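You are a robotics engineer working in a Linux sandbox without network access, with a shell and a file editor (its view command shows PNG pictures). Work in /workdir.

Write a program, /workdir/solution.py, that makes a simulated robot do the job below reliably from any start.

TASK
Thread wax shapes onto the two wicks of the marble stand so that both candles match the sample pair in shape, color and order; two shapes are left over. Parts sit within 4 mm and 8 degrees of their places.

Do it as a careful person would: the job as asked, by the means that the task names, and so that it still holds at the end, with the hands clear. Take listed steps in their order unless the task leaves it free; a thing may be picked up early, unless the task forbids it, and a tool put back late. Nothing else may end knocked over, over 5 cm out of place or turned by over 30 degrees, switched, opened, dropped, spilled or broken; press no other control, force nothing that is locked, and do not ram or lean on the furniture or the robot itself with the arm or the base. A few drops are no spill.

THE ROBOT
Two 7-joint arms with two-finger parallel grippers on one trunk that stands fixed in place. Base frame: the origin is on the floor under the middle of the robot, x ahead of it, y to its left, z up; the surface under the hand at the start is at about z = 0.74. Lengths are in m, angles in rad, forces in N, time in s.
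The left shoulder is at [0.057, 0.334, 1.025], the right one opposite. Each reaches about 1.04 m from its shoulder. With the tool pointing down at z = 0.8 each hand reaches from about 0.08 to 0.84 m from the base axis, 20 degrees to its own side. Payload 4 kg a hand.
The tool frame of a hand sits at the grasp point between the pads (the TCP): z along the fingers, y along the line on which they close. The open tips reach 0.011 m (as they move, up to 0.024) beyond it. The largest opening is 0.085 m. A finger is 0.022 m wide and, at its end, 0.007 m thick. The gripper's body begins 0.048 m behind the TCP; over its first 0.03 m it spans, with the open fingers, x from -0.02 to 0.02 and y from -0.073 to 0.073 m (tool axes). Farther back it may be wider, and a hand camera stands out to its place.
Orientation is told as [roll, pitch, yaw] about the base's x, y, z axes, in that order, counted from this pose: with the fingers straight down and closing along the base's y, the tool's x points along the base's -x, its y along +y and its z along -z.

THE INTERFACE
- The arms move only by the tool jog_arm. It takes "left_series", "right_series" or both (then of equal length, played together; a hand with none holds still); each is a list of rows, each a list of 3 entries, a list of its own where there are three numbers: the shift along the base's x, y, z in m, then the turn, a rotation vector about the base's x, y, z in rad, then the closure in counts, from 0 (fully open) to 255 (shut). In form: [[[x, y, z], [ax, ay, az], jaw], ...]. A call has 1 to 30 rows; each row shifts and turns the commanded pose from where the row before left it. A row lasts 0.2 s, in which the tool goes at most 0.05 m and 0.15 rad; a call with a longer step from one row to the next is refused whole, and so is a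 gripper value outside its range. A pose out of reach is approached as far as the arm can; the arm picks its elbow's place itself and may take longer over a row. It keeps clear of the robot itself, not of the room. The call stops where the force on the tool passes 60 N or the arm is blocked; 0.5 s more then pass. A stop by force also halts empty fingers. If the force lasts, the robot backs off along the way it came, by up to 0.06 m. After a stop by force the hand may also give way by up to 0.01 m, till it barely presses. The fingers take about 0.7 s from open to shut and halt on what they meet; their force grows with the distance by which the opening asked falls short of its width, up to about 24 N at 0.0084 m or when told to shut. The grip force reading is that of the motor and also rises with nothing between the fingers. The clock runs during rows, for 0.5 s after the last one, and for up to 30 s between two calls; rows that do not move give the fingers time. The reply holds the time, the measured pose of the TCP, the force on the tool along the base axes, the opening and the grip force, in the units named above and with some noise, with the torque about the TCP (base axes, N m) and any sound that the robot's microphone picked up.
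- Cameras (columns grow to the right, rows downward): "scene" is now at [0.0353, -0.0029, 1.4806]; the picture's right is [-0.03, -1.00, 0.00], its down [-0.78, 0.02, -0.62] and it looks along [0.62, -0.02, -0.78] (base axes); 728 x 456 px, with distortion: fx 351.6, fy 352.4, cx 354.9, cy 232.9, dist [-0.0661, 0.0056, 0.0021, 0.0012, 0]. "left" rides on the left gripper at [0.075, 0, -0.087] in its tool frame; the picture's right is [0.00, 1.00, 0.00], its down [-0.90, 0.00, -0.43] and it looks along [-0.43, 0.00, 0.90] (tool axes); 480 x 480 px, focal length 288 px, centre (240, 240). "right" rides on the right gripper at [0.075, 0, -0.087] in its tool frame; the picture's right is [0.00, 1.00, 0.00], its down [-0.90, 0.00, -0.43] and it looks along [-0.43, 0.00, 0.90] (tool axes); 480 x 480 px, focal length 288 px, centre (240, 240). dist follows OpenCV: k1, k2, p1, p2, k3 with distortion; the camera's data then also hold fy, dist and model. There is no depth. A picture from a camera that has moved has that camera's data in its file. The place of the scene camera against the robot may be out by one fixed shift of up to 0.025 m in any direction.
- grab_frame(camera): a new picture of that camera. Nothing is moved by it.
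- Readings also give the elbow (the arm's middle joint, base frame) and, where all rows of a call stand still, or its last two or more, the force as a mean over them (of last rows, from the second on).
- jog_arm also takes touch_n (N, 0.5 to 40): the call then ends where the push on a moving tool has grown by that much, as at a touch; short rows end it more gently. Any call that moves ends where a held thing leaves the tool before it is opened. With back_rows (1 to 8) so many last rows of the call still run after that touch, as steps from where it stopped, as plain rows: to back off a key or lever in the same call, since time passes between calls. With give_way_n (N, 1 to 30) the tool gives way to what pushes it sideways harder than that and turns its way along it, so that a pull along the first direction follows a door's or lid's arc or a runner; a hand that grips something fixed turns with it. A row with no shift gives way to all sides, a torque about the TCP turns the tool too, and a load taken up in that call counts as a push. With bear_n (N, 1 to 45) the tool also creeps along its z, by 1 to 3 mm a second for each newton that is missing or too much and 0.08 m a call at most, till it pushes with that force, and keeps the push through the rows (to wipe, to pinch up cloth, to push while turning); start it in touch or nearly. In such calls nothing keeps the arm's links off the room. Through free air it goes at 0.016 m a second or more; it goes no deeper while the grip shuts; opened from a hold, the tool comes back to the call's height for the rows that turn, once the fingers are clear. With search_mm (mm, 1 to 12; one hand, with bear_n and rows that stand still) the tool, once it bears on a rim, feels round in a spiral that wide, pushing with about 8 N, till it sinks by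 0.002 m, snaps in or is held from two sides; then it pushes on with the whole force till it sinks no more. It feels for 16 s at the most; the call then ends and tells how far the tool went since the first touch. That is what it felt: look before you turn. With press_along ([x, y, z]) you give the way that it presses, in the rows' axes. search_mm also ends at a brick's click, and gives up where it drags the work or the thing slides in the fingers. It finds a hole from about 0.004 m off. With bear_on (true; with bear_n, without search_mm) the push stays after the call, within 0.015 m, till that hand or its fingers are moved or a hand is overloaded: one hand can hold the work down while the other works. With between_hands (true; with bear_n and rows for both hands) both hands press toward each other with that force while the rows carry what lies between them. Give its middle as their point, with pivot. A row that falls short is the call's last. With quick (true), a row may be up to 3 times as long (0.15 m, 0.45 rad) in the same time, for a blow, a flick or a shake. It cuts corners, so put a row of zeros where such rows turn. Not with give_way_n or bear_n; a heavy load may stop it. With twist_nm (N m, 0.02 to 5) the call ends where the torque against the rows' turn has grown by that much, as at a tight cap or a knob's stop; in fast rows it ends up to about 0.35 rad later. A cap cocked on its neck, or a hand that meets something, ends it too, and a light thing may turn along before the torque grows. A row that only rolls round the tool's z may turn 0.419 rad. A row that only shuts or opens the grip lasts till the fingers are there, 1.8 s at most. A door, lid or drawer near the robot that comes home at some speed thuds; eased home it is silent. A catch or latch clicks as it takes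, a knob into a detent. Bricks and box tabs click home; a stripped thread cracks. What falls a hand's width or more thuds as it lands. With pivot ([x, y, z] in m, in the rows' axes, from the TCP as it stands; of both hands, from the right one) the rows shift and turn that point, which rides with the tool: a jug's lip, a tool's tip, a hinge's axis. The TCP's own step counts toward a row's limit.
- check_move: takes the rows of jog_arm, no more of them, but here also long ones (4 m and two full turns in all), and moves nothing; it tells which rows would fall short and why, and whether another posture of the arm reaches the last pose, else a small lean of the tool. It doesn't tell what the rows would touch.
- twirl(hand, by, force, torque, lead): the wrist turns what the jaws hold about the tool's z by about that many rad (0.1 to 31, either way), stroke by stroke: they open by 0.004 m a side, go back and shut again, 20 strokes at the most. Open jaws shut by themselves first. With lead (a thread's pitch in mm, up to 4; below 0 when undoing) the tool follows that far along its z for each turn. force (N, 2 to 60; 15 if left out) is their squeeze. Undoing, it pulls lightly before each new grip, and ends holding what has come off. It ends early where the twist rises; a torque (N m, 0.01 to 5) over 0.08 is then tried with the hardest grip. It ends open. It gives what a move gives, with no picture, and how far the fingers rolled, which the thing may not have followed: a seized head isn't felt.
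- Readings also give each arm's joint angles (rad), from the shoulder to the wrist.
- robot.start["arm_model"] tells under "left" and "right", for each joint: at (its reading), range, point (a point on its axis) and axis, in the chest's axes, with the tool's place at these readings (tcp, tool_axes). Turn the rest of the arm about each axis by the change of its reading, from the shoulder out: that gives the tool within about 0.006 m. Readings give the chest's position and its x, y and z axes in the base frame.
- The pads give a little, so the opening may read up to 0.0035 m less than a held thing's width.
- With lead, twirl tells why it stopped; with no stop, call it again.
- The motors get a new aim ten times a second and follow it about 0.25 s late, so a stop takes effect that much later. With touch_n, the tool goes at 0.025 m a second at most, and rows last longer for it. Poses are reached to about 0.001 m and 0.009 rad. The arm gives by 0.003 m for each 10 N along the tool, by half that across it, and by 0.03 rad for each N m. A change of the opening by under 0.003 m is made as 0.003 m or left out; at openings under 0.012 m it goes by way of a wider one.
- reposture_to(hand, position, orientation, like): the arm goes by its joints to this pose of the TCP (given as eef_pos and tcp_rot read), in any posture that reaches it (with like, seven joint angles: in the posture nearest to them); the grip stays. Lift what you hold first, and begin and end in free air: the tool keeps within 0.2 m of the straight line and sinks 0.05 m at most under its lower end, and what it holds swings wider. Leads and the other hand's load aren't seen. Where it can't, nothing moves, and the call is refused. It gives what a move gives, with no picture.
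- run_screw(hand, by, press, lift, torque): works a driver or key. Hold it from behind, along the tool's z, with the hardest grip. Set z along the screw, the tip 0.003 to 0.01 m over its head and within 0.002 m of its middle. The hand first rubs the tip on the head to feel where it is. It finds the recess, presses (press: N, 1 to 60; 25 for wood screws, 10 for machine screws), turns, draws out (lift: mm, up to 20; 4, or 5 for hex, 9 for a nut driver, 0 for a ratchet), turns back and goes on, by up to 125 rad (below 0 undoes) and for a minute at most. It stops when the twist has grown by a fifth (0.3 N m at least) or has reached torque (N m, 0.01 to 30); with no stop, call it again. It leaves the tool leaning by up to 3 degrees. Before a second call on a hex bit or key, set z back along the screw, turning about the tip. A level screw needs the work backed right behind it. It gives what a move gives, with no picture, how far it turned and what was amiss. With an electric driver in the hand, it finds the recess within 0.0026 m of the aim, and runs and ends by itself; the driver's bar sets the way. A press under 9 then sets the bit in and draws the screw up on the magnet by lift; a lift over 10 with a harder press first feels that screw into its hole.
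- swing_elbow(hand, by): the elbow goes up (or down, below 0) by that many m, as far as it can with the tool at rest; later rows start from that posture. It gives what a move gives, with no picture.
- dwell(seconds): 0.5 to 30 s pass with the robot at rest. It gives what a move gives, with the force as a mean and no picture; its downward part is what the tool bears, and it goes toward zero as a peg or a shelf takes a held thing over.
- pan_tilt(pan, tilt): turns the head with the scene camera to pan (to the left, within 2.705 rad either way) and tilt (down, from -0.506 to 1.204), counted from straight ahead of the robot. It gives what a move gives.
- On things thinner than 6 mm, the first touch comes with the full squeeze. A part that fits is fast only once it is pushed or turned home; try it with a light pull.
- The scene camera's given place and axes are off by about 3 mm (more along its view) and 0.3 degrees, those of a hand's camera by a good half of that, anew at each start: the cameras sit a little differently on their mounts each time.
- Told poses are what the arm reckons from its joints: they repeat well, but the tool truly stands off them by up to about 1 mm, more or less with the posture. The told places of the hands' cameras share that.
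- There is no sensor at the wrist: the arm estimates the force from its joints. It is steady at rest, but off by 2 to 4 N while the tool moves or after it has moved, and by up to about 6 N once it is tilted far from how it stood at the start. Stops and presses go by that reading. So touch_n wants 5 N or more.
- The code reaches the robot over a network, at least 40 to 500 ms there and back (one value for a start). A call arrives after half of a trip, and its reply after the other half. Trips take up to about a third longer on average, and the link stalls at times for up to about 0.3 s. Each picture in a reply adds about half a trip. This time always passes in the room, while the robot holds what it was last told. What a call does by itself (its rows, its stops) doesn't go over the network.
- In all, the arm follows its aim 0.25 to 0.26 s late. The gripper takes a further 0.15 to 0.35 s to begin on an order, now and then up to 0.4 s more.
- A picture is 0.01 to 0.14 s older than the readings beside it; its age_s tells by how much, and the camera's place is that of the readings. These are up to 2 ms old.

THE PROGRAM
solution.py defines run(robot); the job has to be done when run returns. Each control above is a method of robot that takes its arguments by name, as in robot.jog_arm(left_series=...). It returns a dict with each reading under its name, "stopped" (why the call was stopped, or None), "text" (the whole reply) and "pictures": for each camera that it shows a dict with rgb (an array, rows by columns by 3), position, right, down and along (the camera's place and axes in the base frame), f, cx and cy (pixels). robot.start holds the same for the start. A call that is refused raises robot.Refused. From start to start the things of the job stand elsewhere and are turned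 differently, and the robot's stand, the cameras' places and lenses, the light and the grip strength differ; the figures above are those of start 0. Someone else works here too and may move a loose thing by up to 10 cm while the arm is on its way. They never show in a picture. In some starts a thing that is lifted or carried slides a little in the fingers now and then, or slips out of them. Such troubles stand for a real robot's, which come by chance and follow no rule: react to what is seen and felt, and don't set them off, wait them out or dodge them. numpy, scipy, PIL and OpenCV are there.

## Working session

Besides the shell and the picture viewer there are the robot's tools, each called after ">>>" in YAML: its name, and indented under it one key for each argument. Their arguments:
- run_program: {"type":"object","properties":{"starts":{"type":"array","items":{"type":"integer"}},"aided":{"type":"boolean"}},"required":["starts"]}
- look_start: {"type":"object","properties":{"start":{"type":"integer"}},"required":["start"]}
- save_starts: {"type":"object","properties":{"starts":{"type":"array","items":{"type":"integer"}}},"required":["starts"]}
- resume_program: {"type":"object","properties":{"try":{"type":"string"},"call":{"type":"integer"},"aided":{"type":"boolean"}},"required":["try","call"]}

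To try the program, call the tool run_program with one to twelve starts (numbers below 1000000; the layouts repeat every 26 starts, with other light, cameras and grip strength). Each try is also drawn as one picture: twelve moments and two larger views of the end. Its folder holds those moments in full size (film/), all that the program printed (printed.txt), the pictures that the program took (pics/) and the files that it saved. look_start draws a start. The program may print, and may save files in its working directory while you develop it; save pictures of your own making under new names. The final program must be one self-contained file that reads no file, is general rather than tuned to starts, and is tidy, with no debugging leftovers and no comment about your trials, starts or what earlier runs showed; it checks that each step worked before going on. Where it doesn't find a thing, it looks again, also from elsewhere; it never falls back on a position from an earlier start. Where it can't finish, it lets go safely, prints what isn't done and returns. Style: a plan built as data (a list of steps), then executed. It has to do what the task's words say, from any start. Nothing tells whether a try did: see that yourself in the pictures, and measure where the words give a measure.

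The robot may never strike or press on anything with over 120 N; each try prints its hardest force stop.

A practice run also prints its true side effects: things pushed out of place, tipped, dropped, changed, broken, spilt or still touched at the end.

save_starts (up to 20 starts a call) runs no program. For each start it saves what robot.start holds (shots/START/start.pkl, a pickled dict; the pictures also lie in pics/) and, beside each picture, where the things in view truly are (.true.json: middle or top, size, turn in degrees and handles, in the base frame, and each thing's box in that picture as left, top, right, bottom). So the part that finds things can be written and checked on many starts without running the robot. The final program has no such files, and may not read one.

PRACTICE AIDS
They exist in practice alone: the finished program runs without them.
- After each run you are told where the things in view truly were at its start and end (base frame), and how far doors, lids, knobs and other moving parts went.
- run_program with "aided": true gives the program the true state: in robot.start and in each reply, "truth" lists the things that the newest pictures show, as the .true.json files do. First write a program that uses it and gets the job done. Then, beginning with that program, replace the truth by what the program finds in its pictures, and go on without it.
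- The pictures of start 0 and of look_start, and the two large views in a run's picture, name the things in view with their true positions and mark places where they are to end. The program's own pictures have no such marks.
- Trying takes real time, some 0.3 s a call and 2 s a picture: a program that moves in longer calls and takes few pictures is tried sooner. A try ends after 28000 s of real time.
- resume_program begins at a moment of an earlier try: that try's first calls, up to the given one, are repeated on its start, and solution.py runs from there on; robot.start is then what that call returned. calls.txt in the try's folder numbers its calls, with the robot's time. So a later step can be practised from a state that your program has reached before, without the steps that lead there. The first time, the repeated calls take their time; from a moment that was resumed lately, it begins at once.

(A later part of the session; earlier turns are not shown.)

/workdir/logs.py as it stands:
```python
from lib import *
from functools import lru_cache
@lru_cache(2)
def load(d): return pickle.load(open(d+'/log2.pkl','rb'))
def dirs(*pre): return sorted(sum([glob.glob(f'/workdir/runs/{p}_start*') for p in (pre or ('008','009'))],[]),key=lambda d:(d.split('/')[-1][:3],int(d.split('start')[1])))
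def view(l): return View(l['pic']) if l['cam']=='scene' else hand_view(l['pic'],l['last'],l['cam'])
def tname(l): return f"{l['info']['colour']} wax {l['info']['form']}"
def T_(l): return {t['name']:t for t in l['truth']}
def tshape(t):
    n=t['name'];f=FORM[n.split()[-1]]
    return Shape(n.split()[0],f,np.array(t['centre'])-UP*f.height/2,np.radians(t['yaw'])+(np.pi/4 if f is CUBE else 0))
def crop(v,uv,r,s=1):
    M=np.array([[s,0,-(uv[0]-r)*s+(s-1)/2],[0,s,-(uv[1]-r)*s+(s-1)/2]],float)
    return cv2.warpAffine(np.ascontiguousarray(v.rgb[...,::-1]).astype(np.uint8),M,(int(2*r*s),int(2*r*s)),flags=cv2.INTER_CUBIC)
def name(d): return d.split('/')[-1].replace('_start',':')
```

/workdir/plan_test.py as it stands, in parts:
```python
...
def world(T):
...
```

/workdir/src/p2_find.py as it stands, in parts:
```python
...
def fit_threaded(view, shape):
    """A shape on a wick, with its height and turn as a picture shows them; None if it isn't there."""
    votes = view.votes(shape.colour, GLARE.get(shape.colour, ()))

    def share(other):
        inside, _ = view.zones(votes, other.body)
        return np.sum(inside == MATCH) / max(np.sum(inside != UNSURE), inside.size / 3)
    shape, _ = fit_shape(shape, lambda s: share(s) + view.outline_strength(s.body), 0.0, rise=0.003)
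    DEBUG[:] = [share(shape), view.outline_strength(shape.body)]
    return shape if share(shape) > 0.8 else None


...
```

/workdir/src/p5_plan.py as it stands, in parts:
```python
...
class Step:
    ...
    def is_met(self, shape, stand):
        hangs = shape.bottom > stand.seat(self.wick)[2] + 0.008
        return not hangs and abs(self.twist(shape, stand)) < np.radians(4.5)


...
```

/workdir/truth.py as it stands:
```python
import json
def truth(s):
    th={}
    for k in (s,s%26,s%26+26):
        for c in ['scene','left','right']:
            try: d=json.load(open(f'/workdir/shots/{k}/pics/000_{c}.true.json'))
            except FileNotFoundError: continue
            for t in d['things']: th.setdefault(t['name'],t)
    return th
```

```bash
cd /workdir && cat src/p6_job.py dev_wrap.py
```

```text
# ---------------------------------------------------------------- the job

ATTEMPTS = 8
# Rounds of places (x, y toward a hand's own side) from which the table is looked at.
SURVEY_ROUNDS = (((0.55, 0.44), (0.55, 0.15)),
                 ((0.47, 0.30), (0.47, 0.03), (0.68, 0.03), (0.68, 0.30)))


class Job:
    """Works with one hand at a time, while the other one is parked."""

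    def __init__(self, robot):
        self.hands = {side: Hand(robot, side) for side in SIDES}
        self.hand = self.hands["left"]
        self.scene = Scene()
        self.grip = None  # the last one made

    @property
    def held(self):
        """The grip as it is now; None if the hand is empty."""
        return self.grip.carried_to(self.hand.pose) if self.grip and self.hand.holding else None

    # ------------------------------------------------------------ getting about

    def use(self, side):
        if side != self.hand.side:
            self.hand.park()
            self.hand = self.hands[side]
        return self.hand

    def in_turn(self):
        """Both hands, one after the other."""
        return map(self.use, sorted(SIDES, key=lambda side: side != self.hand.side))

    def travel(self, goal):
        """Go to a pose, or over it, rising on the way as far as the things on the table call for."""
        hand, held = self.hand, self.held
        if not held:
            hand.set_opening(OPEN)
        way = [hand.pose, *hand.way([goal])]
        columns = np.array(self.scene.columns(without=held and held.shape.kind) + [TABLE_COLUMN])
        spheres = [held.carried_to(pose).spheres if held else hand_spheres(pose, OPEN) for pose in way]
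        lifts = ndimage.maximum_filter1d([lift_needed(s, columns, 0.025) for s in spheres], 3)
        hand.go(*(pose.shifted(up=lift) for pose, lift in zip(way, lifts)))

    def look_from(self, pose):
        self.travel(pose)
        return self.hand.look(*([self.held.shape.body] if self.held else []))

    # ------------------------------------------------------------ getting to know the table

    def survey(self, places):
        views = []
        for hand in self.in_turn():
            hand.rise_to(SURVEY)
            views += [self.look_from(Pose(np.array([x, y * SIDES[hand.side], SURVEY]), 0.0))
                      for x, y in places]
        return views

    def look_around(self):
        """Find the stand, the sample, the loose shapes and what else is in the way."""
        scene, views = self.scene, []
        for hand in self.hands.values():
            hand.park()
        for places in SURVEY_ROUNDS:
            views += self.survey(places)
            slabs, blocks = find_bases(views, SLAB), find_bases(views, BLOCK)
            scene.displays = find_displays(views, slabs[:1] + blocks[:1])
            scene.stand = scene.stand or next(filter(None, map(self.view_stand, slabs[:3])), None)
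            scene.sample = scene.sample or next(filter(None, map(self.view_sample, blocks[:3])), None)
            if scene.stand and scene.sample:
                break
        else:
            raise Failure(f"the {'sample' if scene.stand else 'stand'} can't be made out")
        scene.note(views, wanted=KIT)
        scene.places = [shape.position for shape in scene.loose.values()]
        for hand in self.in_turn():
            self.calibrate(hand)

    def view_stand(self, slab):
        """The stand, measured at about the place of a slab; None if it isn't there."""
        for aside in (0, 0.3, -0.3, 0):
            heading = facing(self.hand.side, slab) + aside
            pose = Pose(at_height(slab.position, CRUISE), heading, np.radians(45))
            views = [self.look_from(pose.shifted(-0.11, left)) for left in (0.05, -0.05)]
            stand = measure_stand(views, slab)
            if stand:
                return stand
            near = [b for b in find_bases(views[-1:], SLAB) if distance(b.position, slab.position) < 0.13]
            if near:
                slab = slab.moved(near[0].position - slab.position, wrap(near[0].yaw - slab.yaw, np.pi))
        return None

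    def find_stand_anew(self):
        self.hand.rise_to(CRUISE)
        stand = self.view_stand(self.scene.stand)
        if not stand:
            raise Failure("the stand can't be made out any more")
        self.scene.stand = stand

    def view_sample(self, block):
        """The sample, read from the front of a block; None if it isn't there."""
        hand = self.use(min(SIDES, key=lambda side: distance(block.position, SHOULDERS[side])))
        for aside in (0, 0.3, -0.3):
            pose = Pose(at_height(block.position, CRUISE), facing(hand.side, block) + aside, np.radians(68))
            views = [self.look_from(pose.shifted(-0.17))]
            placed_block = refit_base(views, block)
            sample = placed_block and read_sample(views, placed_block)
            if sample:
                return sample
        return None

    def calibrate(self, hand):
        """Find how far a hand's camera is off its told place, from one shape seen at two headings."""
        def poses(shape):
            return [Pose(at_height(shape.position, SIGHT), bearing(hand.side, shape.position) + turn)
                    for turn in (-0.8, 0.8)]

        def cost(shape):
            return distance(shape.position, hand.rest.position) + sum(
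                strain(hand.side, pose) + tightness(hand_spheres(pose, OPEN), self.scene.columns())
                for pose in poses(shape))
        for shape in sorted(self.scene.loose.values(), key=cost)[:3]:
            one, other = (examine(self.look_from(pose), shape, self.scene.bases) for pose in poses(shape))
            if one and other:
                turns = np.subtract(*(about_z(pose.heading) for pose in poses(shape)))
                error = np.linalg.lstsq(turns, one.position - other.position, rcond=None)[0]
                if np.linalg.norm(error) < 0.007:
                    hand.camera_error = error @ Pose(error, 0.0).axes
                    return

    def search(self, kind):
        """The loose shape of a kind, looked for anew if its place isn't known; None if it's nowhere."""
        for places in SURVEY_ROUNDS:
            if kind not in self.scene.loose:
                self.scene.note(self.survey(places), wanted=[kind])
        return self.scene.loose.get(kind)

    # ------------------------------------------------------------ picking up and putting down

    def choose_grip(self, shape, step):
        for grip in self.scene.grips(shape, step):
            hand, poses = self.use(grip.side), [grip.pose.shifted(up=0.1), grip.pose]
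            cost, seated = self.scene.release(grip, step)
            if grip.regular and cost < np.inf:
                poses += [seated.pose.at(SIGHT), seated.pose]
            if hand.reaches(*poses):
                return grip
            hand.park()
            if hand.reaches(*poses):
                return grip
        raise Failure(f"there is no room to take the {shape}")

    def approach(self, step):
        """Bring a hand over a step's shape; returns the grip for it, or None if the shape is nowhere."""
        scene = self.scene
        for _ in range(ATTEMPTS):
            shape = self.search(step.kind)
            if not shape:
                return None
            view = self.look_from(self.choose_grip(shape, step).pose.at(CRUISE))
            if has_left(view, scene.stand):
                self.find_stand_anew()
            scene.note([view], wanted=[step.kind])
            seen = scene.loose.get(step.kind)
            if seen and distance(seen.position, shape.position) < 0.03:
                seen = scene.loose[step.kind] = examine(view, seen, scene.bases)
                if seen:
                    return self.choose_grip(seen, step)
                del scene.loose[step.kind]
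        return None

    def pick(self, grip):
        """Take a shape as planned, after a look from close by."""
        hand, planned = self.hand, grip.shape
        self.travel(grip.pose.at(CRUISE))
        hand.set_opening(grip.width + PLAY)
        hand.go(grip.pose.shifted(up=0.055))
        shape = examine(hand.look(), planned, self.scene.bases)
        if not shape or shape.lying != planned.lying or distance(shape.position, planned.position) > 0.005:
            raise Setback("it isn't as it was")
        pose = replace(grip.pose, position=grip.pose.position + shape.position - planned.position)
        hand.align(pose.shifted(up=0.045))
        if hand.feel_down_to(pose.position[2]):
            self.scene.failed.append(grip)
            raise Setback("the fingers met something")
        hand.move_jaws(shape.form.width - SQUEEZE)
        if not hand.holding or hand.opening > grip.width + 0.004:
            self.scene.failed.append(grip)
            hand.move_jaws(grip.width + PLAY)
            raise Setback("the fingers didn't get it")
        self.grip = Grip(hand.side, hand.pose, fit_close(hand.look(), shape))
        hand.go(hand.pose.at(CARRY))

    def set_down(self):
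        hand, down = self.hand, self.scene.free_spot(self.held)
        self.travel(down.pose.at(CARRY))
        hand.feel_down_to(down.pose.position[2])
        hand.move_jaws(hand.opening + PLAY)
        hand.rise_to(CARRY + 0.05)

    # ------------------------------------------------------------ threading

    def carry(self, step):
        """Bring the held shape near its wick, low over the table as far as can be, and raise it."""
        seated = self.scene.release(self.held, step)[1].pose
        near = next(pose for pose in self.hand.way([seated]) if distance(pose.position, seated.position) < 0.13)
        self.travel(near.at(CARRY))
        self.travel(near.at(SIGHT))

    def sight_wick(self, step):
        """Measure a wick with the camera of the hand that holds its shape; False if it doesn't show."""
        stand, seated, views = self.scene.stand, self.scene.release(self.held, step)[1], []
        for back, left in ((0.08, 0.055), (0.08, -0.055), (0.11, -0.04), (0.11, 0.04)):
            views.append(self.look_from(seated.pose.at(SIGHT).shifted(-back, left)))
            if has_left(views[-1], stand):
                break
            tip = measure_wick(views, stand, step.wick)
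            if tip is not None:
                self.scene.stand = stand.moved(tip - stand.tip(step.wick))
                return True
        return False

    def line_up(self, step):
        """Bring the held shape's bore just above its wick; False if the stand has gone from under it."""
        hand, stand, taken = self.hand, self.scene.stand, self.grip
        aim = stand.tip(step.wick) + UP * 0.012
        over = taken.aimed_at(aim, self.scene.release(taken, step)[1].pose.heading).pose
        self.travel(over.at(SIGHT))
        for _ in range(3):
            hand.align(over)
            view = hand.look()
            shape, score = fit_held(view, taken.carried_to(hand.pose).shape, hand.pose)
            if has_left(view, stand):
                return False
            self.grip = Grip(hand.side, hand.pose, shape)
            if score < 0.6 or abs(self.grip.upright_tilt - TILT) > np.radians(8):
                raise Setback("it has slid in the fingers")
            over = self.grip.aimed_at(aim, hand.pose.heading - step.twist(shape, stand)).pose
            if distance(over.position, hand.position) < 0.002:
                break
        hand.align(over)
        return True

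    def seat_height(self, grip, step):
        """How low the TCP can go with a grip round a wick."""
        seated = grip.carried_to(grip.pose.at(self.scene.stand.seat(step.wick)[2] + HOLD + 0.001))
        return seated.pose.position[2] + self.scene.hold_back(seated, step)

    def let_go(self):
        self.grip = self.grip.carried_to(self.hand.pose)
        self.hand.move_jaws(self.grip.width + PLAY)
        self.hand.rise_to(CRUISE)

    def thread(self, step):
        """Bring the held shape to its wick and guide it down."""
        if not self.grip.regular or self.scene.release(self.grip, step)[0] == np.inf:
            raise Setback("it has to be put down and taken anew")
        self.carry(step)
        if not (self.sight_wick(step) and self.line_up(step)):
            self.find_stand_anew()
            if not (self.sight_wick(step) and self.line_up(step)):
                raise Setback("the wick doesn't show")
        self.hand.feel_down_to(self.seat_height(self.held, step))
        if self.held and self.held.shape.bottom > self.scene.stand.tip(step.wick)[2] - 0.015:
            self.hand.rise_to(SIGHT)
            raise Setback("it doesn't go onto the wick")
        self.let_go()

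    def inspect(self, step):
        """The shape of a step as it sits on its wick; None if it isn't there."""
        for aside in (0, 0.4, -0.4):
            stand = self.scene.stand
            wanted = Shape(*step.kind, stand.seat(step.wick), stand.yaw + step.turn)
            straight = bearing(self.hand.side, wanted.position)
            heading = straight + np.clip(wrap(self.hand.pose.heading - straight) + aside, -0.8, 0.8)
            view = self.look_from(Pose(at_height(wanted.position, CRUISE), heading).shifted(-0.12))
            shape = fit_threaded(view, wanted)
            if shape:
                return shape
            if has_left(view, stand):
                self.find_stand_anew()
        return None

    def square_up(self, shape, step):
        """Take a shape that is twisted or hangs on its wick as it was held before, and put it right."""
        hand, stand = self.hand, self.scene.stand
        right = self.grip.aimed_at(stand.seat(step.wick), self.grip.pose.heading)
        wrong = self.grip.aimed_at(shape.position, right.pose.heading + step.twist(shape, stand))
        height = max(wrong.pose.position[2], self.seat_height(wrong, step), self.seat_height(right, step))
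        if height > wrong.pose.position[2] + shape.form.height - 0.008:
            return
        self.travel(wrong.pose.at(CRUISE))
        hand.set_opening(wrong.width + PLAY)
        hand.align(wrong.pose.at(SIGHT))
        if not hand.feel_down_to(height):
            hand.move_jaws(shape.form.width - SQUEEZE)
            hand.align(right.pose.at(height))
            hand.feel_down_to(self.seat_height(right, step))
        self.let_go()

    # ------------------------------------------------------------ one step

    def attempt(self, step):
        """One try at a step; returns its shape as it then sits on the wick, or None."""
        grip = self.approach(step)
        if grip:
            self.pick(grip)
            self.thread(step)
        self.scene.loose.pop(step.kind, None)
        shape = self.inspect(step)
        if not shape and not grip:
            raise Failure(f"the {step.colour} {step.form.name} is nowhere to be seen")
        return shape

    def free_hand(self):
        """Put down what the hand may hold, and raise it."""
        if self.held:
            self.set_down()
        self.hand.rise_to(CRUISE)

    def recover(self, step):
        """After a setback: empty the hand and see where the shape is now."""
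        for _ in range(3):
            with suppress(Setback):
                self.free_hand()
                above = Pose(self.hand.position, bearing(self.hand.side, self.hand.position))
                return self.scene.note([self.look_from(above)], wanted=[step.kind])
        raise Failure(f"the {self.hand.side} hand is stuck")

    def bring(self, step):
        """Get a step's shape onto its wick; returns it as it sits there."""
        for _ in range(ATTEMPTS):
            try:
                shape = self.attempt(step)
                if shape:
                    return shape
                print(f"{step}: trying again (it isn't on the wick)")
            except Setback as setback:
                print(f"{step}: trying again ({setback})")
                self.recover(step)
        raise Failure(f"{ATTEMPTS} attempts came to nothing")

    def do(self, step):
        """Carry out a step; returns whether its shape was seen to sit right."""
        shape = self.bring(step)
        for _ in range(2):
            if shape and not step.is_met(shape, self.scene.stand):
                print(f"{step}: squaring it up")
                self.square_up(shape, step)
                shape = self.inspect(step)
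        right = bool(shape) and step.is_met(shape, self.scene.stand)
        self.scene.stand.stacks[step.wick].append((*step.kind, step.turn))
        return right

    def withdraw(self):
        with suppress(Setback):
            self.free_hand()
            self.hand.park()


def run(robot):
    job, plan, done = Job(robot), [], []
    try:
        job.look_around()
        plan = make_plan(job.scene.sample)
        for step in plan:
            if job.do(step):
                done.append(step)
    except (Failure, Setback, robot.Refused) as trouble:
        print(f"Stopped: {trouble}.")
    job.withdraw()
    undone = [str(step) for step in plan if step not in done] if plan else ["both candles"]
    print(f"Not done: {', '.join(undone)}." if undone else "Both candles match the sample pair.")


import sys; sys.path.insert(0,'/workdir')
from devlog import Proxy
_run=run
def run(robot):
    R=Proxy(robot)
    try: _run(R)
    finally: R.save()
```

```bash
cd /workdir && sed -i 's/return shape if share(shape) > 0.8 else None/return shape if share(shape) > 0.68 else None/' src/p2_find.py && sed -i 's/hangs = shape.bottom > stand.seat(self.wick)\[2\] + 0.008/hangs = shape.bottom > stand.seat(self.wick)[2] + 0.012/' src/p5_plan.py && cat t_left.py && cat report.py && cat devlog.py && cat src/p*.py dev_wrap.py > solution.py && OMP_NUM_THREADS=1 timeout 400 python plan_test.py | tail -30
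```

```text
from samples import *
np.set_printoptions(precision=2)
R={};Z=[]
for d in dirs(*sys.argv[1:]):
    log,_=load(d);T={}
    for l in log:
        T.update(T_(l));tag=l['stack'][1]
        if tag not in('approach','sight_wick','line_up','inspect') or not l['info']: continue
        H=Hand.__new__(Hand);H.side=l['cam'];H.note(l['last']);i=l['info']
        v=View({**l['pic'],'position':l['pic']['position']-H.axes@i['err']},hand_covers(H.pose,H.opening))
        st=Base(SLAB,np.array(i['stand'][:3]),i['stand'][3],tuple(q[:c] for q,c in zip(SEQ,i['count'])))
        def f(st):
            inside,_=v.zones(base_votes(v,SLAB),st.body);return np.sum(inside==WOOD)/(np.sum(inside!=UNSURE)+.05*inside.size)
        R.setdefault(tag,[]).append((f(st),np.mean([has_left(v,st.moved(.06*heading_vector(a))) for a in np.arange(8)*np.pi/4]),name(d),l['n']))
        if tag=='inspect':
            q=SEQ[i['wick']][i['count'][i['wick']]];w=Shape(q[0],q[1],st.seat(i['wick']),st.yaw+q[2]);s=fit_threaded(v,w);dbg=list(DEBUG);t=T[tname(l)]
            Z.append((str(w),dbg[0],(s.position[2]-tshape(t).position[2])*1e3 if s else np.nan,np.degrees(wrap(s.yaw-tshape(t).yaw,q[1].period)) if s and q[1].sides else 0))
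for k,r in R.items(): print(k,len(r),'wood',np.percentile([x[0] for x in r],[50,95,100]),max(r)[2:],'detect 6cm %.2f'%np.mean([x[1] for x in r]))
for k in dict.fromkeys(z[0] for z in Z):
    a=np.array([z[1:] for z in Z if z[0]==k]);print(k,'share %.2f'%a[:,0].min(),'dz',a[:,1].round(1),'yaw %.1f'%np.abs(a[:,2]).max())
"""compare what the program did with the truth in its logs"""
from samples import *
np.set_printoptions(precision=1)
def final(d):
    log,calls=load(d);T={}
    for l in log:
        if l['truth']: T.update(T_(l))
    st=tbase(T['marble candle stand']);st.stacks=SEQ;bad=[];worst=[0,0,0]
    for w in(0,1):
        for s in st.shapes(w):
            t=T.get(f'{s.colour} wax {s.form.name}')
            if not t: bad.append(f'{s}?');continue
            q=tshape(t);e=np.linalg.norm(q.position-s.position)*1e3;y=abs(np.degrees(wrap(q.yaw-s.yaw,s.form.period))) if s.form.sides else 0;tl=min(t['tilt'],180-t['tilt']) if s.form is not CONE else t['tilt']
            if e>3 or y>3.5 or tl>3: bad.append(f'{s} e{e:.0f} y{y:.0f} t{t["tilt"]}')
            else: worst=np.maximum(worst,(e,y,tl))
    stops=[(c[0],c[2][2:4],c[3].split('\n')[0][:50]) for c in calls if 'REFUSED' in c[3] or 'stopped' in c[3].lower()]
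    err={l['cam']:l['info']['err'] for l in log if l['info']}
    return f"{name(d)} t{log[-1]['last']['time']:.0f} worst{np.array(worst)} {bad} "+' '.join(f"{k[0]}{(Pose(v,0).axes@v)[:2]*1e3}" for k,v in err.items())
if __name__=='__main__':
    for d in dirs(*sys.argv[1:]):
        print(final(d));t=open(d+'/printed.txt').read().strip().split('\n')
        for x in t:
            if 'match the' not in x: print('   ',x[:170])
"""logging proxy for development runs"""
import pickle,sys,numpy as np
class Proxy:
    def __init__(s,robot):
        s._r=robot; s.start=robot.start; s.Refused=robot.Refused; s.log=[]; s.calls=[]; s.last=robot.start; s.n=0; s.tag=None; s.truth=robot.start.get('truth'); s.info={}
    def __getattr__(s,name):
        f=getattr(s._r,name)
        def call(**k):
            fr=sys._getframe(1);st=[]
            while fr and len(st)<9:
                st.append(fr.f_code.co_name)
                if fr.f_code.co_name=='do':
                    q=fr.f_locals['step'];j=fr.f_locals['self'];s.info=dict(colour=q.colour,form=q.form.name,wick=q.wick,count=[len(x) for x in j.scene.stand.stacks],stand=(*j.scene.stand.position,j.scene.stand.yaw),err=j.hand.camera_error.copy())
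                fr=fr.f_back
            st=[x for x in st if x not in('look_from','<genexpr>','<listcomp>')]
            try: r=f(**k)
            except s.Refused as e:
                s.calls.append((s.n,name,st,'REFUSED '+str(e),None));raise
            s.n+=1
            if name=='grab_frame':
                s.truth=r.get('truth')
                s.log.append(dict(n=s.n,tag=s.tag or st[1],stack=st,cam=k['camera'],pic=r['pictures'][k['camera']],truth=s.truth,last={a:b for a,b in s.last.items() if a not in('pictures','truth')},info=dict(s.info)))
            else:
                if 'left_eef_pos' in r: s.last=r
                s.calls.append((s.n,name,st,r['text'],{a:b for a,b in k.items()}))
            return r
        return call
    def save(s): pickle.dump((s.log,s.calls),open('log2.pkl','wb'))
0 
1 
2 
3 
4 
5 
6 
7 orange cube NONE
8 
9 
10 
11 
12 
13 
14 
15 
16 
17 yellow hexagon:l 0.0/0.2 cl18 lift0 ah5 CORNER
18 
19 
20 
21 
22 
23 
24 
25 
```

```bash
cd /workdir && cat plan_test.py && cat samples.py | head -60
```

```text
from samples import *
from truth import truth
from multiprocessing import Pool
def world(T):
    sc=Scene()
    for n,t in T.items():
        if 'wax' in n: s=tshape(t);sc.loose[s.kind]=s
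        if 'marble' in n: sc.stand=tbase(t)
        if 'sample' in n: sc.sample=tbase(t)
    sh=np.array(T['yellow wax ball']['centre'][:2])-(.616,-.138) if 'yellow wax ball' in T else np.array(T['red wax drum']['centre'][:2])-(.521,.323)
    sc.sample=sc.sample or Base(BLOCK,np.array([.9+sh[0],.25+sh[1],TABLE]),np.pi/2,SEQ)
    sc.displays=[(x+sh[0],y+sh[1],.006,1.01) for x in np.arange(.815,1.05,.012) for y in np.arange(-.33,.05,.012)]+[(x+sh[0],y+sh[1],.006,1.01) for x in np.arange(.64,1.05,.012) for y in np.arange(.52,.7,.012)]
    sc.places=[s.position for s in sc.loose.values()]
    return sc
def one(s):
    sc=world(truth(s));line=[]
    for st in make_plan(sc.sample):
        sh=sc.loose.get(st.kind)
        if sh:
            G=sc.grips(sh,st)
            if not G: line.append(f'{sh} NONE')
            else:
                g=G[0];c,seated=sc.release(g,st);lift=sc.hold_back(seated,st);cl=clearance(g.spheres,sc.columns(st.kind));ah=(sh.position-g.pose.position)@heading_vector(g.pose.heading);sr=strain(g.side,g.pose)
                corner=g.width>sh.form.width+.002
                if c>3 or sr>3 or cl<.007 or lift>.025 or corner or sh.form.sides and lift>.004: line.append(f'{sh}:{g.side[0]} {sr:.1f}/{c:.1f} cl{cl*1e3:.0f} lift{lift*1e3:.0f} ah{ah*1e3:.0f}'+' CORNER'*int(corner))
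            del sc.loose[st.kind]
        sc.stand.stacks[st.wick].append((*st.kind,st.turn))
    return f'{s} '+' | '.join(line)
if __name__=='__main__':
    with Pool(2) as p: print('\n'.join(p.map(one,range(26))))
from logs import *
import sys
rng=np.random.default_rng(0)
SEQ=([('blue',HEXAGON,0),('orange',CUBE,np.pi/4),('green',BALL,0),('white',CONE,0)],[('teal',DRUM,0),('white',DISC,0),('pink',BALL,0),('yellow',HEXAGON,0),('purple',DISC,0),('red',CONE,0)])
def tbase(t): return Base(SLAB if 'marble' in t['name'] else BLOCK,at_height(t['centre'],TABLE),wrap(np.radians(t['yaw'])+np.pi),([],[]) if 'marble' in t['name'] else SEQ)
def label_image(v,T,scene=False):
    lab=np.full(v.size,'',dtype='U8')
    G=np.stack(np.meshgrid(np.arange(.5,.79,.01),np.arange(-.39,.40,.01),[TABLE]),-1).reshape(-1,3)
    G=G[(G-v.position)@v.axes[2]>0.05]
    if len(G)>3: lab[v.mask(G)]='wood'
    items=[]
    for n,t in T.items():
        if 'wax' in n:
            if 8<t['tilt']<172: items.append(('',placed(box_points((.06,.06,.06)),np.array(t['centre'])-UP*.03)))
            else: items.append((n.split()[0],tshape(t).body))
        elif 'marble' in n:
            b=tbase(t);items.append(('white',b.body))
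        elif 'sample' in n:
            b=tbase(t);items.append(('brown',b.body));items+=[(s.colour,s.body) for w in(0,1) for s in b.shapes(w)]
    for c,b in sorted(items,key=lambda i:i[1][:,2].max() if len(i[1])>8 or i[0] in('orange','') else 0):
        if ((b-v.position)@v.axes[2]).min()<0.02: continue
        k=2 if scene else int(np.clip(v.scale(b.mean(0))*0.003,2,7))
        m=v.mask(b); lab[v.mask(b,grow=k)]=''
        lab[cv2.erode(m.astype(np.uint8),disc_kernel(k-scene))>0]=c
        if c not in('','brown') and len(b)>8 or c=='orange':
            top=b.mean(0);top[2]=b[:,2].max();lab[v.mask(placed(box_points((.009,.009,.0001)),top),grow=1-scene)]=''
    fingers=cv2.erode(v.covered.astype(np.uint8),disc_kernel(30))>0
    lab[v.covered]=''; lab[fingers&(v.rgb.max(-1)<70)]='dark'
    lab[(lab=='brown')&(v.shades[...,0]<-0.03)]=''
    return lab
def scene_fix(v,T):
    ev=[(v.evidence(n.split()[0]),tshape(t).body) for n,t in T.items() if 'wax' in n and t['centre'][2]<.76]
    p0=v.position.copy()
    def score(d):
        v.position=p0+d;return sum(v.window(e,b).mean() for e,b in ev)
    G=[np.array([x,y,0]) for x in np.arange(-.024,.025,.008) for y in np.arange(-.024,.025,.008)]
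    d,s=climb(score,max(G,key=score),(.004,.004,.008),3);v.position=p0+d;return d,s/len(ev)
def collect(v,T,scene,out,group,key):
    lab=label_image(v,T,scene)
    for c in set(lab.ravel())-{''}:
        x=v.shades[lab==c]
        k=min(len(x),800 if c=='wood' else 150)
        out.append((group,str(c),x[rng.choice(len(x),k,replace=False)],key))
if __name__=='__main__':
    out=[]
    for d in dirs(*sys.argv[2:]):
        log,calls=load(d);T={}
        first={}
        for l in log[:6][::-1]: first.update(T_(l))
        for i,l in enumerate(log):
            T.update(T_(l))
            if l['cam']=='scene':
                if i==0:
                    v=view(l);print(name(d),scene_fix(v,{**first,**T}));collect(v,{**first,**T},True,out,'scene',(name(d),i))
            elif l['tag'] in('sample','stand','hover','close','verify') or l['tag']=='wick' and i%2:
                collect(view(l),{**first,**T},False,out,l['tag'],(name(d),i))
    pickle.dump(out,open(sys.argv[1],'wb'))
```

>>> run_program:
  starts: [52,59,21,19]
  aided: true

```text
start 52: the program ran to its end; ended at 772 s after 416 calls; force stops 0; side effects: none; picture: runs/013_start52/film.png
truly, at the start (base frame, m): marble candle stand middle [0.634, 0.123, 0.819], turned -61.0 degrees; teal wax drum middle [0.672, -0.341, 0.75], turned -27.0 degrees; white wax disc middle [0.771, 0.177, 0.747], turned 179.0 degrees; pink wax ball middle [0.747, -0.05, 0.756], turned 2.0 degrees; yellow wax hexagon middle [0.765, -0.245, 0.748], turned 175.0 degrees; purple wax disc middle [0.528, -0.381, 0.747], turned -20.0 degrees; red wax cone middle [0.469, 0.014, 0.755], turned -78.0 degrees; blue wax hexagon middle [0.588, -0.1, 0.748], turned 143.0 degrees; orange wax cube middle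 [0.662, 0.347, 0.753], turned -21.0 degrees; green wax ball middle [0.748, 0.398, 0.756], turned -165.0 degrees; white wax cone middle [0.5, 0.186, 0.755], turned 33.0 degrees; yellow wax ball middle [0.616, -0.188, 0.756], turned -64.0 degrees; red wax drum middle [0.521, 0.273, 0.75], turned -29.0 degrees; carousel leaflet middle [0.84, 0.571, 0.873], turned 180.0 degrees; pillar mold leaflet middle [0.911, -0.19, 0.873], turned 90.0 degrees
truly, at the end (base frame, m): marble candle stand middle [0.634, 0.123, 0.819], turned -61.0 degrees; teal wax drum middle [0.611, 0.162, 0.772], turned 13.0 degrees; white wax disc middle [0.612, 0.163, 0.788], turned 180.0 degrees; pink wax ball middle [0.611, 0.162, 0.811], turned 24.0 degrees; yellow wax hexagon middle [0.612, 0.162, 0.835], turned 180.0 degrees; purple wax disc middle [0.611, 0.163, 0.849], turned 73.0 degrees; red wax cone middle [0.612, 0.162, 0.871], turned -68.0 degrees; blue wax hexagon middle [0.656, 0.084, 0.77], turned 179.0 degrees; orange wax cube middle [0.656, 0.084, 0.791], turned -61.0 degrees; green wax ball middle [0.656, 0.085, 0.82], turned 158.0 degrees; white wax cone middle [0.656, 0.084, 0.851], turned 14.0 degrees; carousel leaflet middle [0.84, 0.571, 0.873], turned 180.0 degrees; fall candle middle [0.857, -0.59, 0.824], turned -85.0 degrees; red wax drum middle [0.521, 0.273, 0.75], turned -29.0 degrees
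teal drum on the tall wick: trying again (it isn't as it was)
teal drum on the tall wick: trying again (stopped in row 9 (right hand): the held thing left the tool; the commanded pose is now the measured one)
yellow hexagon on the tall wick: trying again (stopped in row 4 (right hand): the held thing left the tool; the commanded pose is now the measured one)
Both candles match the sample pair.

start 59: the program ran to its end; ended at 619 s after 350 calls; force stops 0; side effects: none; picture: runs/013_start59/film.png
truly, at the start (base frame, m): marble candle stand middle [0.683, -0.043, 0.819], turned -24.0 degrees; teal wax drum middle [0.516, -0.103, 0.75], turned -41.0 degrees; white wax disc middle [0.616, 0.335, 0.747], turned -119.0 degrees; pink wax ball middle [0.709, -0.381, 0.756], turned 121.0 degrees; yellow wax hexagon middle [0.564, -0.382, 0.748], turned -88.0 degrees; purple wax disc middle [0.462, -0.211, 0.747], turned 162.0 degrees; red wax cone middle [0.553, 0.125, 0.755], turned 174.0 degrees; blue wax hexagon middle [0.628, 0.219, 0.748], turned -167.0 degrees; orange wax cube middle [0.879, 0.292, 0.753], turned 137.0 degrees; green wax ball middle [0.505, -0.008, 0.756], turned -23.0 degrees; white wax cone middle [0.612, 0.08, 0.755], turned 97.0 degrees; red wax drum middle [0.521, 0.273, 0.75], turned -29.0 degrees; yellow wax ball middle [0.616, -0.188, 0.756], turned -64.0 degrees; pillar mold leaflet middle [0.911, -0.19, 0.873], turned 90.0 degrees; sample candle pair middle [0.884, 0.137, 0.834], turned -88.0 degrees
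truly, at the end (base frame, m): marble candle stand middle [0.683, -0.043, 0.819], turned -24.0 degrees; teal wax drum middle [0.642, -0.025, 0.772], turned -9.0 degrees; white wax disc middle [0.642, -0.026, 0.788], turned -150.0 degrees; pink wax ball middle [0.642, -0.025, 0.811], turned 151.0 degrees; yellow wax hexagon middle [0.643, -0.026, 0.835], turned -23.0 degrees; purple wax disc middle [0.642, -0.024, 0.849], turned -178.0 degrees; red wax cone middle [0.641, -0.024, 0.871], turned 154.0 degrees; blue wax hexagon middle [0.725, -0.061, 0.77], turned -144.0 degrees; orange wax cube middle [0.724, -0.061, 0.791], turned 64.0 degrees; green wax ball middle [0.724, -0.06, 0.82], turned -53.0 degrees; white wax cone middle [0.724, -0.06, 0.851], turned 87.0 degrees; carousel leaflet middle [0.84, 0.571, 0.873], turned 180.0 degrees; fall candle middle [0.857, -0.59, 0.824], turned -85.0 degrees; red wax drum middle [0.521, 0.273, 0.75], turned -29.0 degrees
Both candles match the sample pair.

start 21: the program ran to its end; ended at 875 s after 483 calls; force stops 0; side effects: none; picture: runs/013_start21/film.png
truly, at the start (base frame, m): marble candle stand middle [0.522, -0.034, 0.819], turned -52.0 degrees; teal wax drum middle [0.762, -0.137, 0.75], turned 102.0 degrees; white wax disc middle [0.513, 0.13, 0.747], turned 74.0 degrees; pink wax ball middle [0.754, -0.378, 0.756], turned -80.0 degrees; yellow wax hexagon middle [0.689, 0.028, 0.748], turned 9.0 degrees; purple wax disc middle [0.493, -0.236, 0.747], turned -18.0 degrees; red wax cone middle [0.719, -0.283, 0.755], turned 89.0 degrees; blue wax hexagon middle [0.736, 0.143, 0.748], turned -45.0 degrees; orange wax cube middle [0.712, 0.318, 0.753], turned -177.0 degrees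; green wax ball middle [0.731, -0.038, 0.756], turned 93.0 degrees; white wax cone middle [0.61, -0.17, 0.755], turned 94.0 degrees; red wax drum middle [0.521, 0.223, 0.75], turned -29.0 degrees
truly, at the end (base frame, m): marble candle stand middle [0.522, -0.034, 0.819], turned -52.0 degrees; teal wax drum middle [0.495, 0.001, 0.772], turned 117.0 degrees; white wax disc middle [0.495, 0.002, 0.788], turned 24.0 degrees; pink wax ball middle [0.495, 0.002, 0.811], turned -43.0 degrees; yellow wax hexagon middle [0.494, 0.002, 0.835], turned 9.0 degrees; purple wax disc middle [0.495, 0.001, 0.849], turned -9.0 degrees; red wax cone middle [0.494, 0.001, 0.871], turned 124.0 degrees; blue wax hexagon middle [0.548, -0.069, 0.77], turned -51.0 degrees; orange wax cube middle [0.549, -0.07, 0.791], turned -142.0 degrees; green wax ball middle [0.548, -0.07, 0.82], turned 93.0 degrees; white wax cone middle [0.548, -0.069, 0.851], turned 125.0 degrees; carousel leaflet middle [0.84, 0.521, 0.873], turned 180.0 degrees; fall candle middle [0.857, -0.64, 0.824], turned -85.0 degrees; yellow wax ball middle [0.616, -0.238, 0.756], turned -64.0 degrees
orange cube on the short wick: trying again (stopped in row 9 (left hand): the held thing left the tool; the commanded pose is now the measured one)
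orange cube on the short wick: trying again (it has to be put down and taken anew)
orange cube on the short wick: trying again (it doesn't go onto the wick)
yellow hexagon on the tall wick: trying again (stopped in row 4 (left hand): the held thing left the tool; the commanded pose is now the measured one)
red cone on the tall wick: trying again (it isn't as it was)
Both candles match the sample pair.

start 19: the program ran to its end; ended at 629 s after 354 calls; force stops 0; side effects: none; picture: runs/013_start19/film.png
truly, at the start (base frame, m): marble candle stand middle [0.609, 0.017, 0.819], turned 98.0 degrees; teal wax drum middle [0.463, -0.291, 0.75], turned -28.0 degrees; white wax disc middle [0.692, 0.216, 0.747], turned 149.0 degrees; pink wax ball middle [0.751, -0.102, 0.756], turned -95.0 degrees; yellow wax hexagon middle [0.759, -0.257, 0.748], turned -46.0 degrees; purple wax disc middle [0.515, -0.208, 0.747], turned 57.0 degrees; red wax cone middle [0.612, -0.272, 0.755], turned 171.0 degrees; blue wax hexagon middle [0.737, -0.017, 0.748], turned -31.0 degrees; orange wax cube middle [0.833, 0.366, 0.753], turned 28.0 degrees; green wax ball middle [0.485, 0.024, 0.756], turned -66.0 degrees; white wax cone middle [0.5, 0.158, 0.755], turned 81.0 degrees; red wax drum middle [0.521, 0.273, 0.75], turned -29.0 degrees; yellow wax ball middle [0.616, -0.188, 0.756], turned -64.0 degrees
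truly, at the end (base frame, m): marble candle stand middle [0.61, 0.017, 0.819], turned 98.0 degrees; teal wax drum middle [0.616, -0.027, 0.772], turned 14.0 degrees; white wax disc middle [0.616, -0.028, 0.788], turned 143.0 degrees; pink wax ball middle [0.615, -0.027, 0.811], turned -91.0 degrees; yellow wax hexagon middle [0.616, -0.027, 0.835], turned -21.0 degrees; purple wax disc middle [0.615, -0.028, 0.849], turned 76.0 degrees; red wax cone middle [0.616, -0.028, 0.871], turned -159.0 degrees; blue wax hexagon middle [0.602, 0.062, 0.77], turned -21.0 degrees; orange wax cube middle [0.604, 0.06, 0.791], turned 9.0 degrees; green wax ball middle [0.604, 0.06, 0.82], turned -64.0 degrees; white wax cone middle [0.603, 0.062, 0.851], turned 71.0 degrees; carousel leaflet middle [0.84, 0.571, 0.873], turned 180.0 degrees; fall candle middle [0.857, -0.59, 0.824], turned -85.0 degrees; red wax drum middle [0.521, 0.273, 0.75], turned -29.0 degrees
Both candles match the sample pair.
```

```bash
cd /workdir && OMP_NUM_THREADS=1 python report.py 013; cat trace.py; OMP_NUM_THREADS=1 python trace.py runs/013_start21 "orange wax cube" | cut -c1-200 | head -90
```

```text
013:19 t623 worst[1.8 1.  0. ] [] l[1.8 0.7] r[-0.6  0.5]
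013:21 t870 worst[1.8 1.  0. ] [] r[3.  2.4] l[-0.3 -0.8]
    orange cube on the short wick: trying again (stopped in row 9 (left hand): the held thing left the tool; the commanded pose is now the measured one)
    orange cube on the short wick: trying again (it has to be put down and taken anew)
    orange cube on the short wick: trying again (it doesn't go onto the wick)
    yellow hexagon on the tall wick: trying again (stopped in row 4 (left hand): the held thing left the tool; the commanded pose is now the measured one)
    red cone on the tall wick: trying again (it isn't as it was)
013:52 t765 worst[1.4 1.  0. ] [] r[-0.5 -0.1] l[ 1.5 -0.5]
    teal drum on the tall wick: trying again (it isn't as it was)
    teal drum on the tall wick: trying again (stopped in row 9 (right hand): the held thing left the tool; the commanded pose is now the measured one)
    yellow hexagon on the tall wick: trying again (stopped in row 4 (right hand): the held thing left the tool; the commanded pose is now the measured one)
013:59 t613 worst[1.7 2.  0. ] [] r[-1.6  0.3] l[-1.1 -0.9]
from samples import *
np.set_printoptions(precision=1)
d=glob.glob('/workdir/runs/'+sys.argv[1])[0];log,calls=load(d);nm=sys.argv[2];prev=None;T={}
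for l in log:
    T.update(T_(l));t=T_(l).get(nm)
    if not t: continue
    mine=l['info'] and tname(l)==nm
    cur=(tuple(t['centre']),t['yaw'],t['tilt'])
    if cur!=prev or mine:
        H=Hand.__new__(Hand);H.side=l['cam'];H.note(l['last']);s=tshape(t);st=tbase(T['marble candle stand']) if 'marble candle stand' in T else None
        print(l['n'],l['stack'][1],tname(l) if l['info'] and not mine else '',t['centre'],'yaw',t['yaw'],'tilt',t['tilt'],*(('hand',round(np.degrees(H.pose.heading)),round(np.degrees(H.pose.tilt)),'rel',(s.position+UP*HOLD-H.position)@about_z(H.pose.heading)*1e3,'w%.1f'%(H.opening*1e3),'stand',round(np.degrees(st.yaw)),round(np.degrees(l['info']['stand'][3]),1)) if mine else ()))
    prev=cur
if len(sys.argv)>3:
    for c in calls:
        if int(sys.argv[3])<=c[0]<=int(sys.argv[4]): print(c[0],c[2][1:4],c[3].split('\n')[0][:60],[x.split(': ')[1] for x in c[3].split('\n') for s in SIDES if c[4] and s+'_series' in c[4] and x.startswith((s+'_eef',s+'_force',s+'_grip_w'))])Traceback (most recent call last):
  File "/workdir/trace.py", line 3, in <module>
    d=glob.glob('/workdir/runs/'+sys.argv[1])[0];log,calls=load(d);nm=sys.argv[2];prev=None;T={}
      ~~~~~~~~~~~~~~~~~~~~~~~~~~~~~~~~~~~~~~~^^^
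IndexError: list index out of range
```

```bash
cd /workdir && cat > t7.py <<'E'
from plan_test import *
sc=world(truth(7))
print(sc.stand.position,np.degrees(sc.stand.yaw),sc.sample.position,np.degrees(sc.sample.yaw))
for k,s in sc.loose.items(): print(s,s.position.round(3),round(np.degrees(s.yaw)))
E
OMP_NUM_THREADS=1 python t7.py; ls shots | head -80 | tr '\n' ' '; ls shots/7/pics
```

```text
[ 0.683 -0.043  0.74 ] 155.99999999999997 [0.9  0.2  0.74] 90.0
teal drum [ 0.516 -0.103  0.74 ] -41
white disc [0.616 0.335 0.74 ] -119
pink ball [ 0.709 -0.381  0.74 ] 121
yellow hexagon [ 0.564 -0.382  0.74 ] -88
purple disc [ 0.462 -0.211  0.74 ] 162
red cone [0.553 0.125 0.74 ] 174
blue hexagon [0.628 0.219 0.74 ] -167
orange cube [0.879 0.292 0.74 ] 182
green ball [ 0.505 -0.008  0.74 ] -23
white cone [0.612 0.08  0.74 ] 97
red drum [0.521 0.273 0.74 ] -29
yellow ball [ 0.616 -0.188  0.74 ] -64
0 1 10 11 12 13 14 15 16 17 18 19 2 20 21 22 23 24 25 26 27 28 29 3 30 31 32 33 34 35 36 37 38 39 4 5 6 7 8 9 000_left.json
000_left.png
000_left.true.json
000_right.json
000_right.png
000_right.true.json
000_scene.json
000_scene.png
000_scene.true.json
```

```bash
cd /workdir && OMP_NUM_THREADS=1 python trace.py 013_start21 "orange wax cube" | cut -c1-200 | head -60
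```

```text
6 survey  [0.712, 0.318, 0.753] yaw -177.0 tilt 0
117 approach  [0.712, 0.318, 0.753] yaw -177.0 tilt 0 hand 48 38 rel [  -0.8    1.4 -202.7] w85.1 stand 128 128.5
121 pick  [0.712, 0.318, 0.753] yaw -177.0 tilt 0 hand 48 38 rel [ -5.3  -0.6 -55.1] w48.4 stand 128 128.5
128 pick  [0.712, 0.318, 0.753] yaw -176.0 tilt 0 hand 48 38 rel [-6.  -0.5 -0.8] w31.9 stand 128 128.5
133 recover  [0.677, 0.218, 0.753] yaw 158.0 tilt 0 hand -16 38 rel [  10.1   56.5 -203.2] w84.7 stand 128 128.5
139 approach  [0.677, 0.218, 0.753] yaw 158.0 tilt 0 hand 25 38 rel [   6.4   -1.5 -202.2] w85.1 stand 128 128.5
143 pick  [0.677, 0.218, 0.753] yaw 158.0 tilt 0 hand 22 38 rel [  5.1   0.9 -54.9] w48.0 stand 128 128.5
148 pick  [0.677, 0.217, 0.753] yaw 157.0 tilt 0 hand 23 38 rel [5.  1.3 1. ] w31.9 stand 128 128.5
156 recover  [0.7, 0.175, 0.753] yaw 173.0 tilt 0 hand 38 38 rel [   5.5    1.2 -203.8] w85.1 stand 128 128.5
159 approach  [0.7, 0.175, 0.753] yaw 173.0 tilt 0 hand 39 38 rel [   6.9    1.5 -203.4] w85.1 stand 128 128.5
163 pick  [0.7, 0.175, 0.753] yaw 173.0 tilt 0 hand 38 38 rel [  6.7   1.3 -55.2] w48.0 stand 128 128.5
169 pick  [0.7, 0.174, 0.753] yaw 173.0 tilt 0 hand 39 38 rel [6.2 1.3 0.2] w31.9 stand 128 128.5
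174 sight_wick  [0.485, -0.142, 0.925] yaw -144.0 tilt 19 hand 83 38 rel [  5.9  -0.9 -11.1] w31.9 stand 128 128.5
176 sight_wick  [0.594, -0.155, 0.926] yaw -144.0 tilt 19 hand 83 38 rel [  6.5  -0.6 -10.8] w31.9 stand 128 128.5
182 line_up  [0.548, -0.07, 0.892] yaw -144.0 tilt 19 hand 83 38 rel [  5.7  -0.  -11.4] w31.9 stand 128 128.5
194 recover  [0.73, -0.157, 0.753] yaw 149.0 tilt 0 hand 15 38 rel [   6.3    1.  -203.4] w85.1 stand 128 128.5
197 approach  [0.73, -0.157, 0.753] yaw 149.0 tilt 0 hand 15 38 rel [   6.2    0.9 -203.3] w85.1 stand 128 128.5
201 pick  [0.73, -0.157, 0.753] yaw 149.0 tilt 0 hand 15 38 rel [  6.8   2.1 -55. ] w48.0 stand 128 128.5
205 pick  [0.731, -0.158, 0.754] yaw 151.0 tilt 0 hand 15 38 rel [6.7 0.8 0.5] w31.9 stand 128 128.5
210 sight_wick  [0.487, -0.145, 0.937] yaw -140.0 tilt 0 hand 85 38 rel [ 5.9 -0.3  0.2] w31.9 stand 128 128.5
212 sight_wick  [0.596, -0.155, 0.937] yaw -140.0 tilt 0 hand 84 38 rel [ 5.9 -0.9  0.8] w31.9 stand 128 128.5
216 line_up  [0.549, -0.07, 0.905] yaw -140.0 tilt 0 hand 85 38 rel [ 5.9 -0.7  0.7] w31.9 stand 128 128.5
222 inspect  [0.549, -0.07, 0.791] yaw -142.0 tilt 0 hand 74 38 rel [ 120.5    0.9 -164.8] w85.1 stand 128 128.5
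260 inspect white wax disc [0.549, -0.069, 0.791] yaw -142.0 tilt 0
292 inspect pink wax ball [0.549, -0.07, 0.791] yaw -142.0 tilt 0
```

```bash
cd /workdir && rm -rf src_old && cp -r src src_old && sed -i '/DEBUG/d' src/p2_find.py && cat src/p*.py > solution.py && python -m pyflakes solution.py 2>&1 | head; awk 'length>108{print FILENAME": "FNR": "length}' solution.py; grep -n "^# -----" -A3 solution.py | sed -n 1,40p; python - <<'E'
import re
s=open('/workdir/solution.py').read()
names=set(re.findall(r'def (\w+)',s))|set(re.findall(r'^([A-Z_]+) =',s,re.M))
for n in names:
    if len(re.findall(r'\b'+n+r'\b',s))<2: print('unused',n)
E
```

```text
python3.13: No module named pyflakes
solution.py: 756: 109
solution.py: 1069: 110
solution.py: 1092: 110
solution.py: 1302: 112
25:# ---------------------------------------------------------------- the things of the job
26-
27-def heading_vector(angle):
28-    return np.array([np.cos(angle), np.sin(angle), 0.0])
--
217:# ---------------------------------------------------------------- pictures
218-
219-# Shades of each colour against the table's wood: log red/green, log green/blue, log brightness.
220-PALETTE = {
--
377:# ---------------------------------------------------------------- finding things
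378-
379-EDGE_WEIGHT = 0.1
380-SWEEP = np.linspace(-0.018, 0.018, 181)  # the offsets at which a wick is looked for
--
500:# ---------------------------------------------------------------- measuring from close by
501-
502-def bore_darkness(view, shape):
503-    """How much darker than round it the picture is where a shape's bore would open, 0 to 1."""
--
628:# ---------------------------------------------------------------- reading the sample
629-
630-def stack_score(view, shapes):
631-    """The picture's area that has the colours of shapes stacked bottom up, less that which hasn't."""
--
679:# ---------------------------------------------------------------- the hand and its reach
680-
681-SIDES = {"left": 1, "right": -1}
682-SHOULDERS = {side: np.array([0.057, 0.334 * sign, 1.025]) for side, sign in SIDES.items()}
--
956:# ---------------------------------------------------------------- planning
957-
958-ALL_ROUND = np.radians(np.arange(0, 360, 10))
959-DETOUR = 10  # the cost of putting a shape down to take it anew
--
1096:# ---------------------------------------------------------------- the job
1097-
1098-ATTEMPTS = 8
1099-# Rounds of places (x, y toward a hand's own side) from which the table is looked at.
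```

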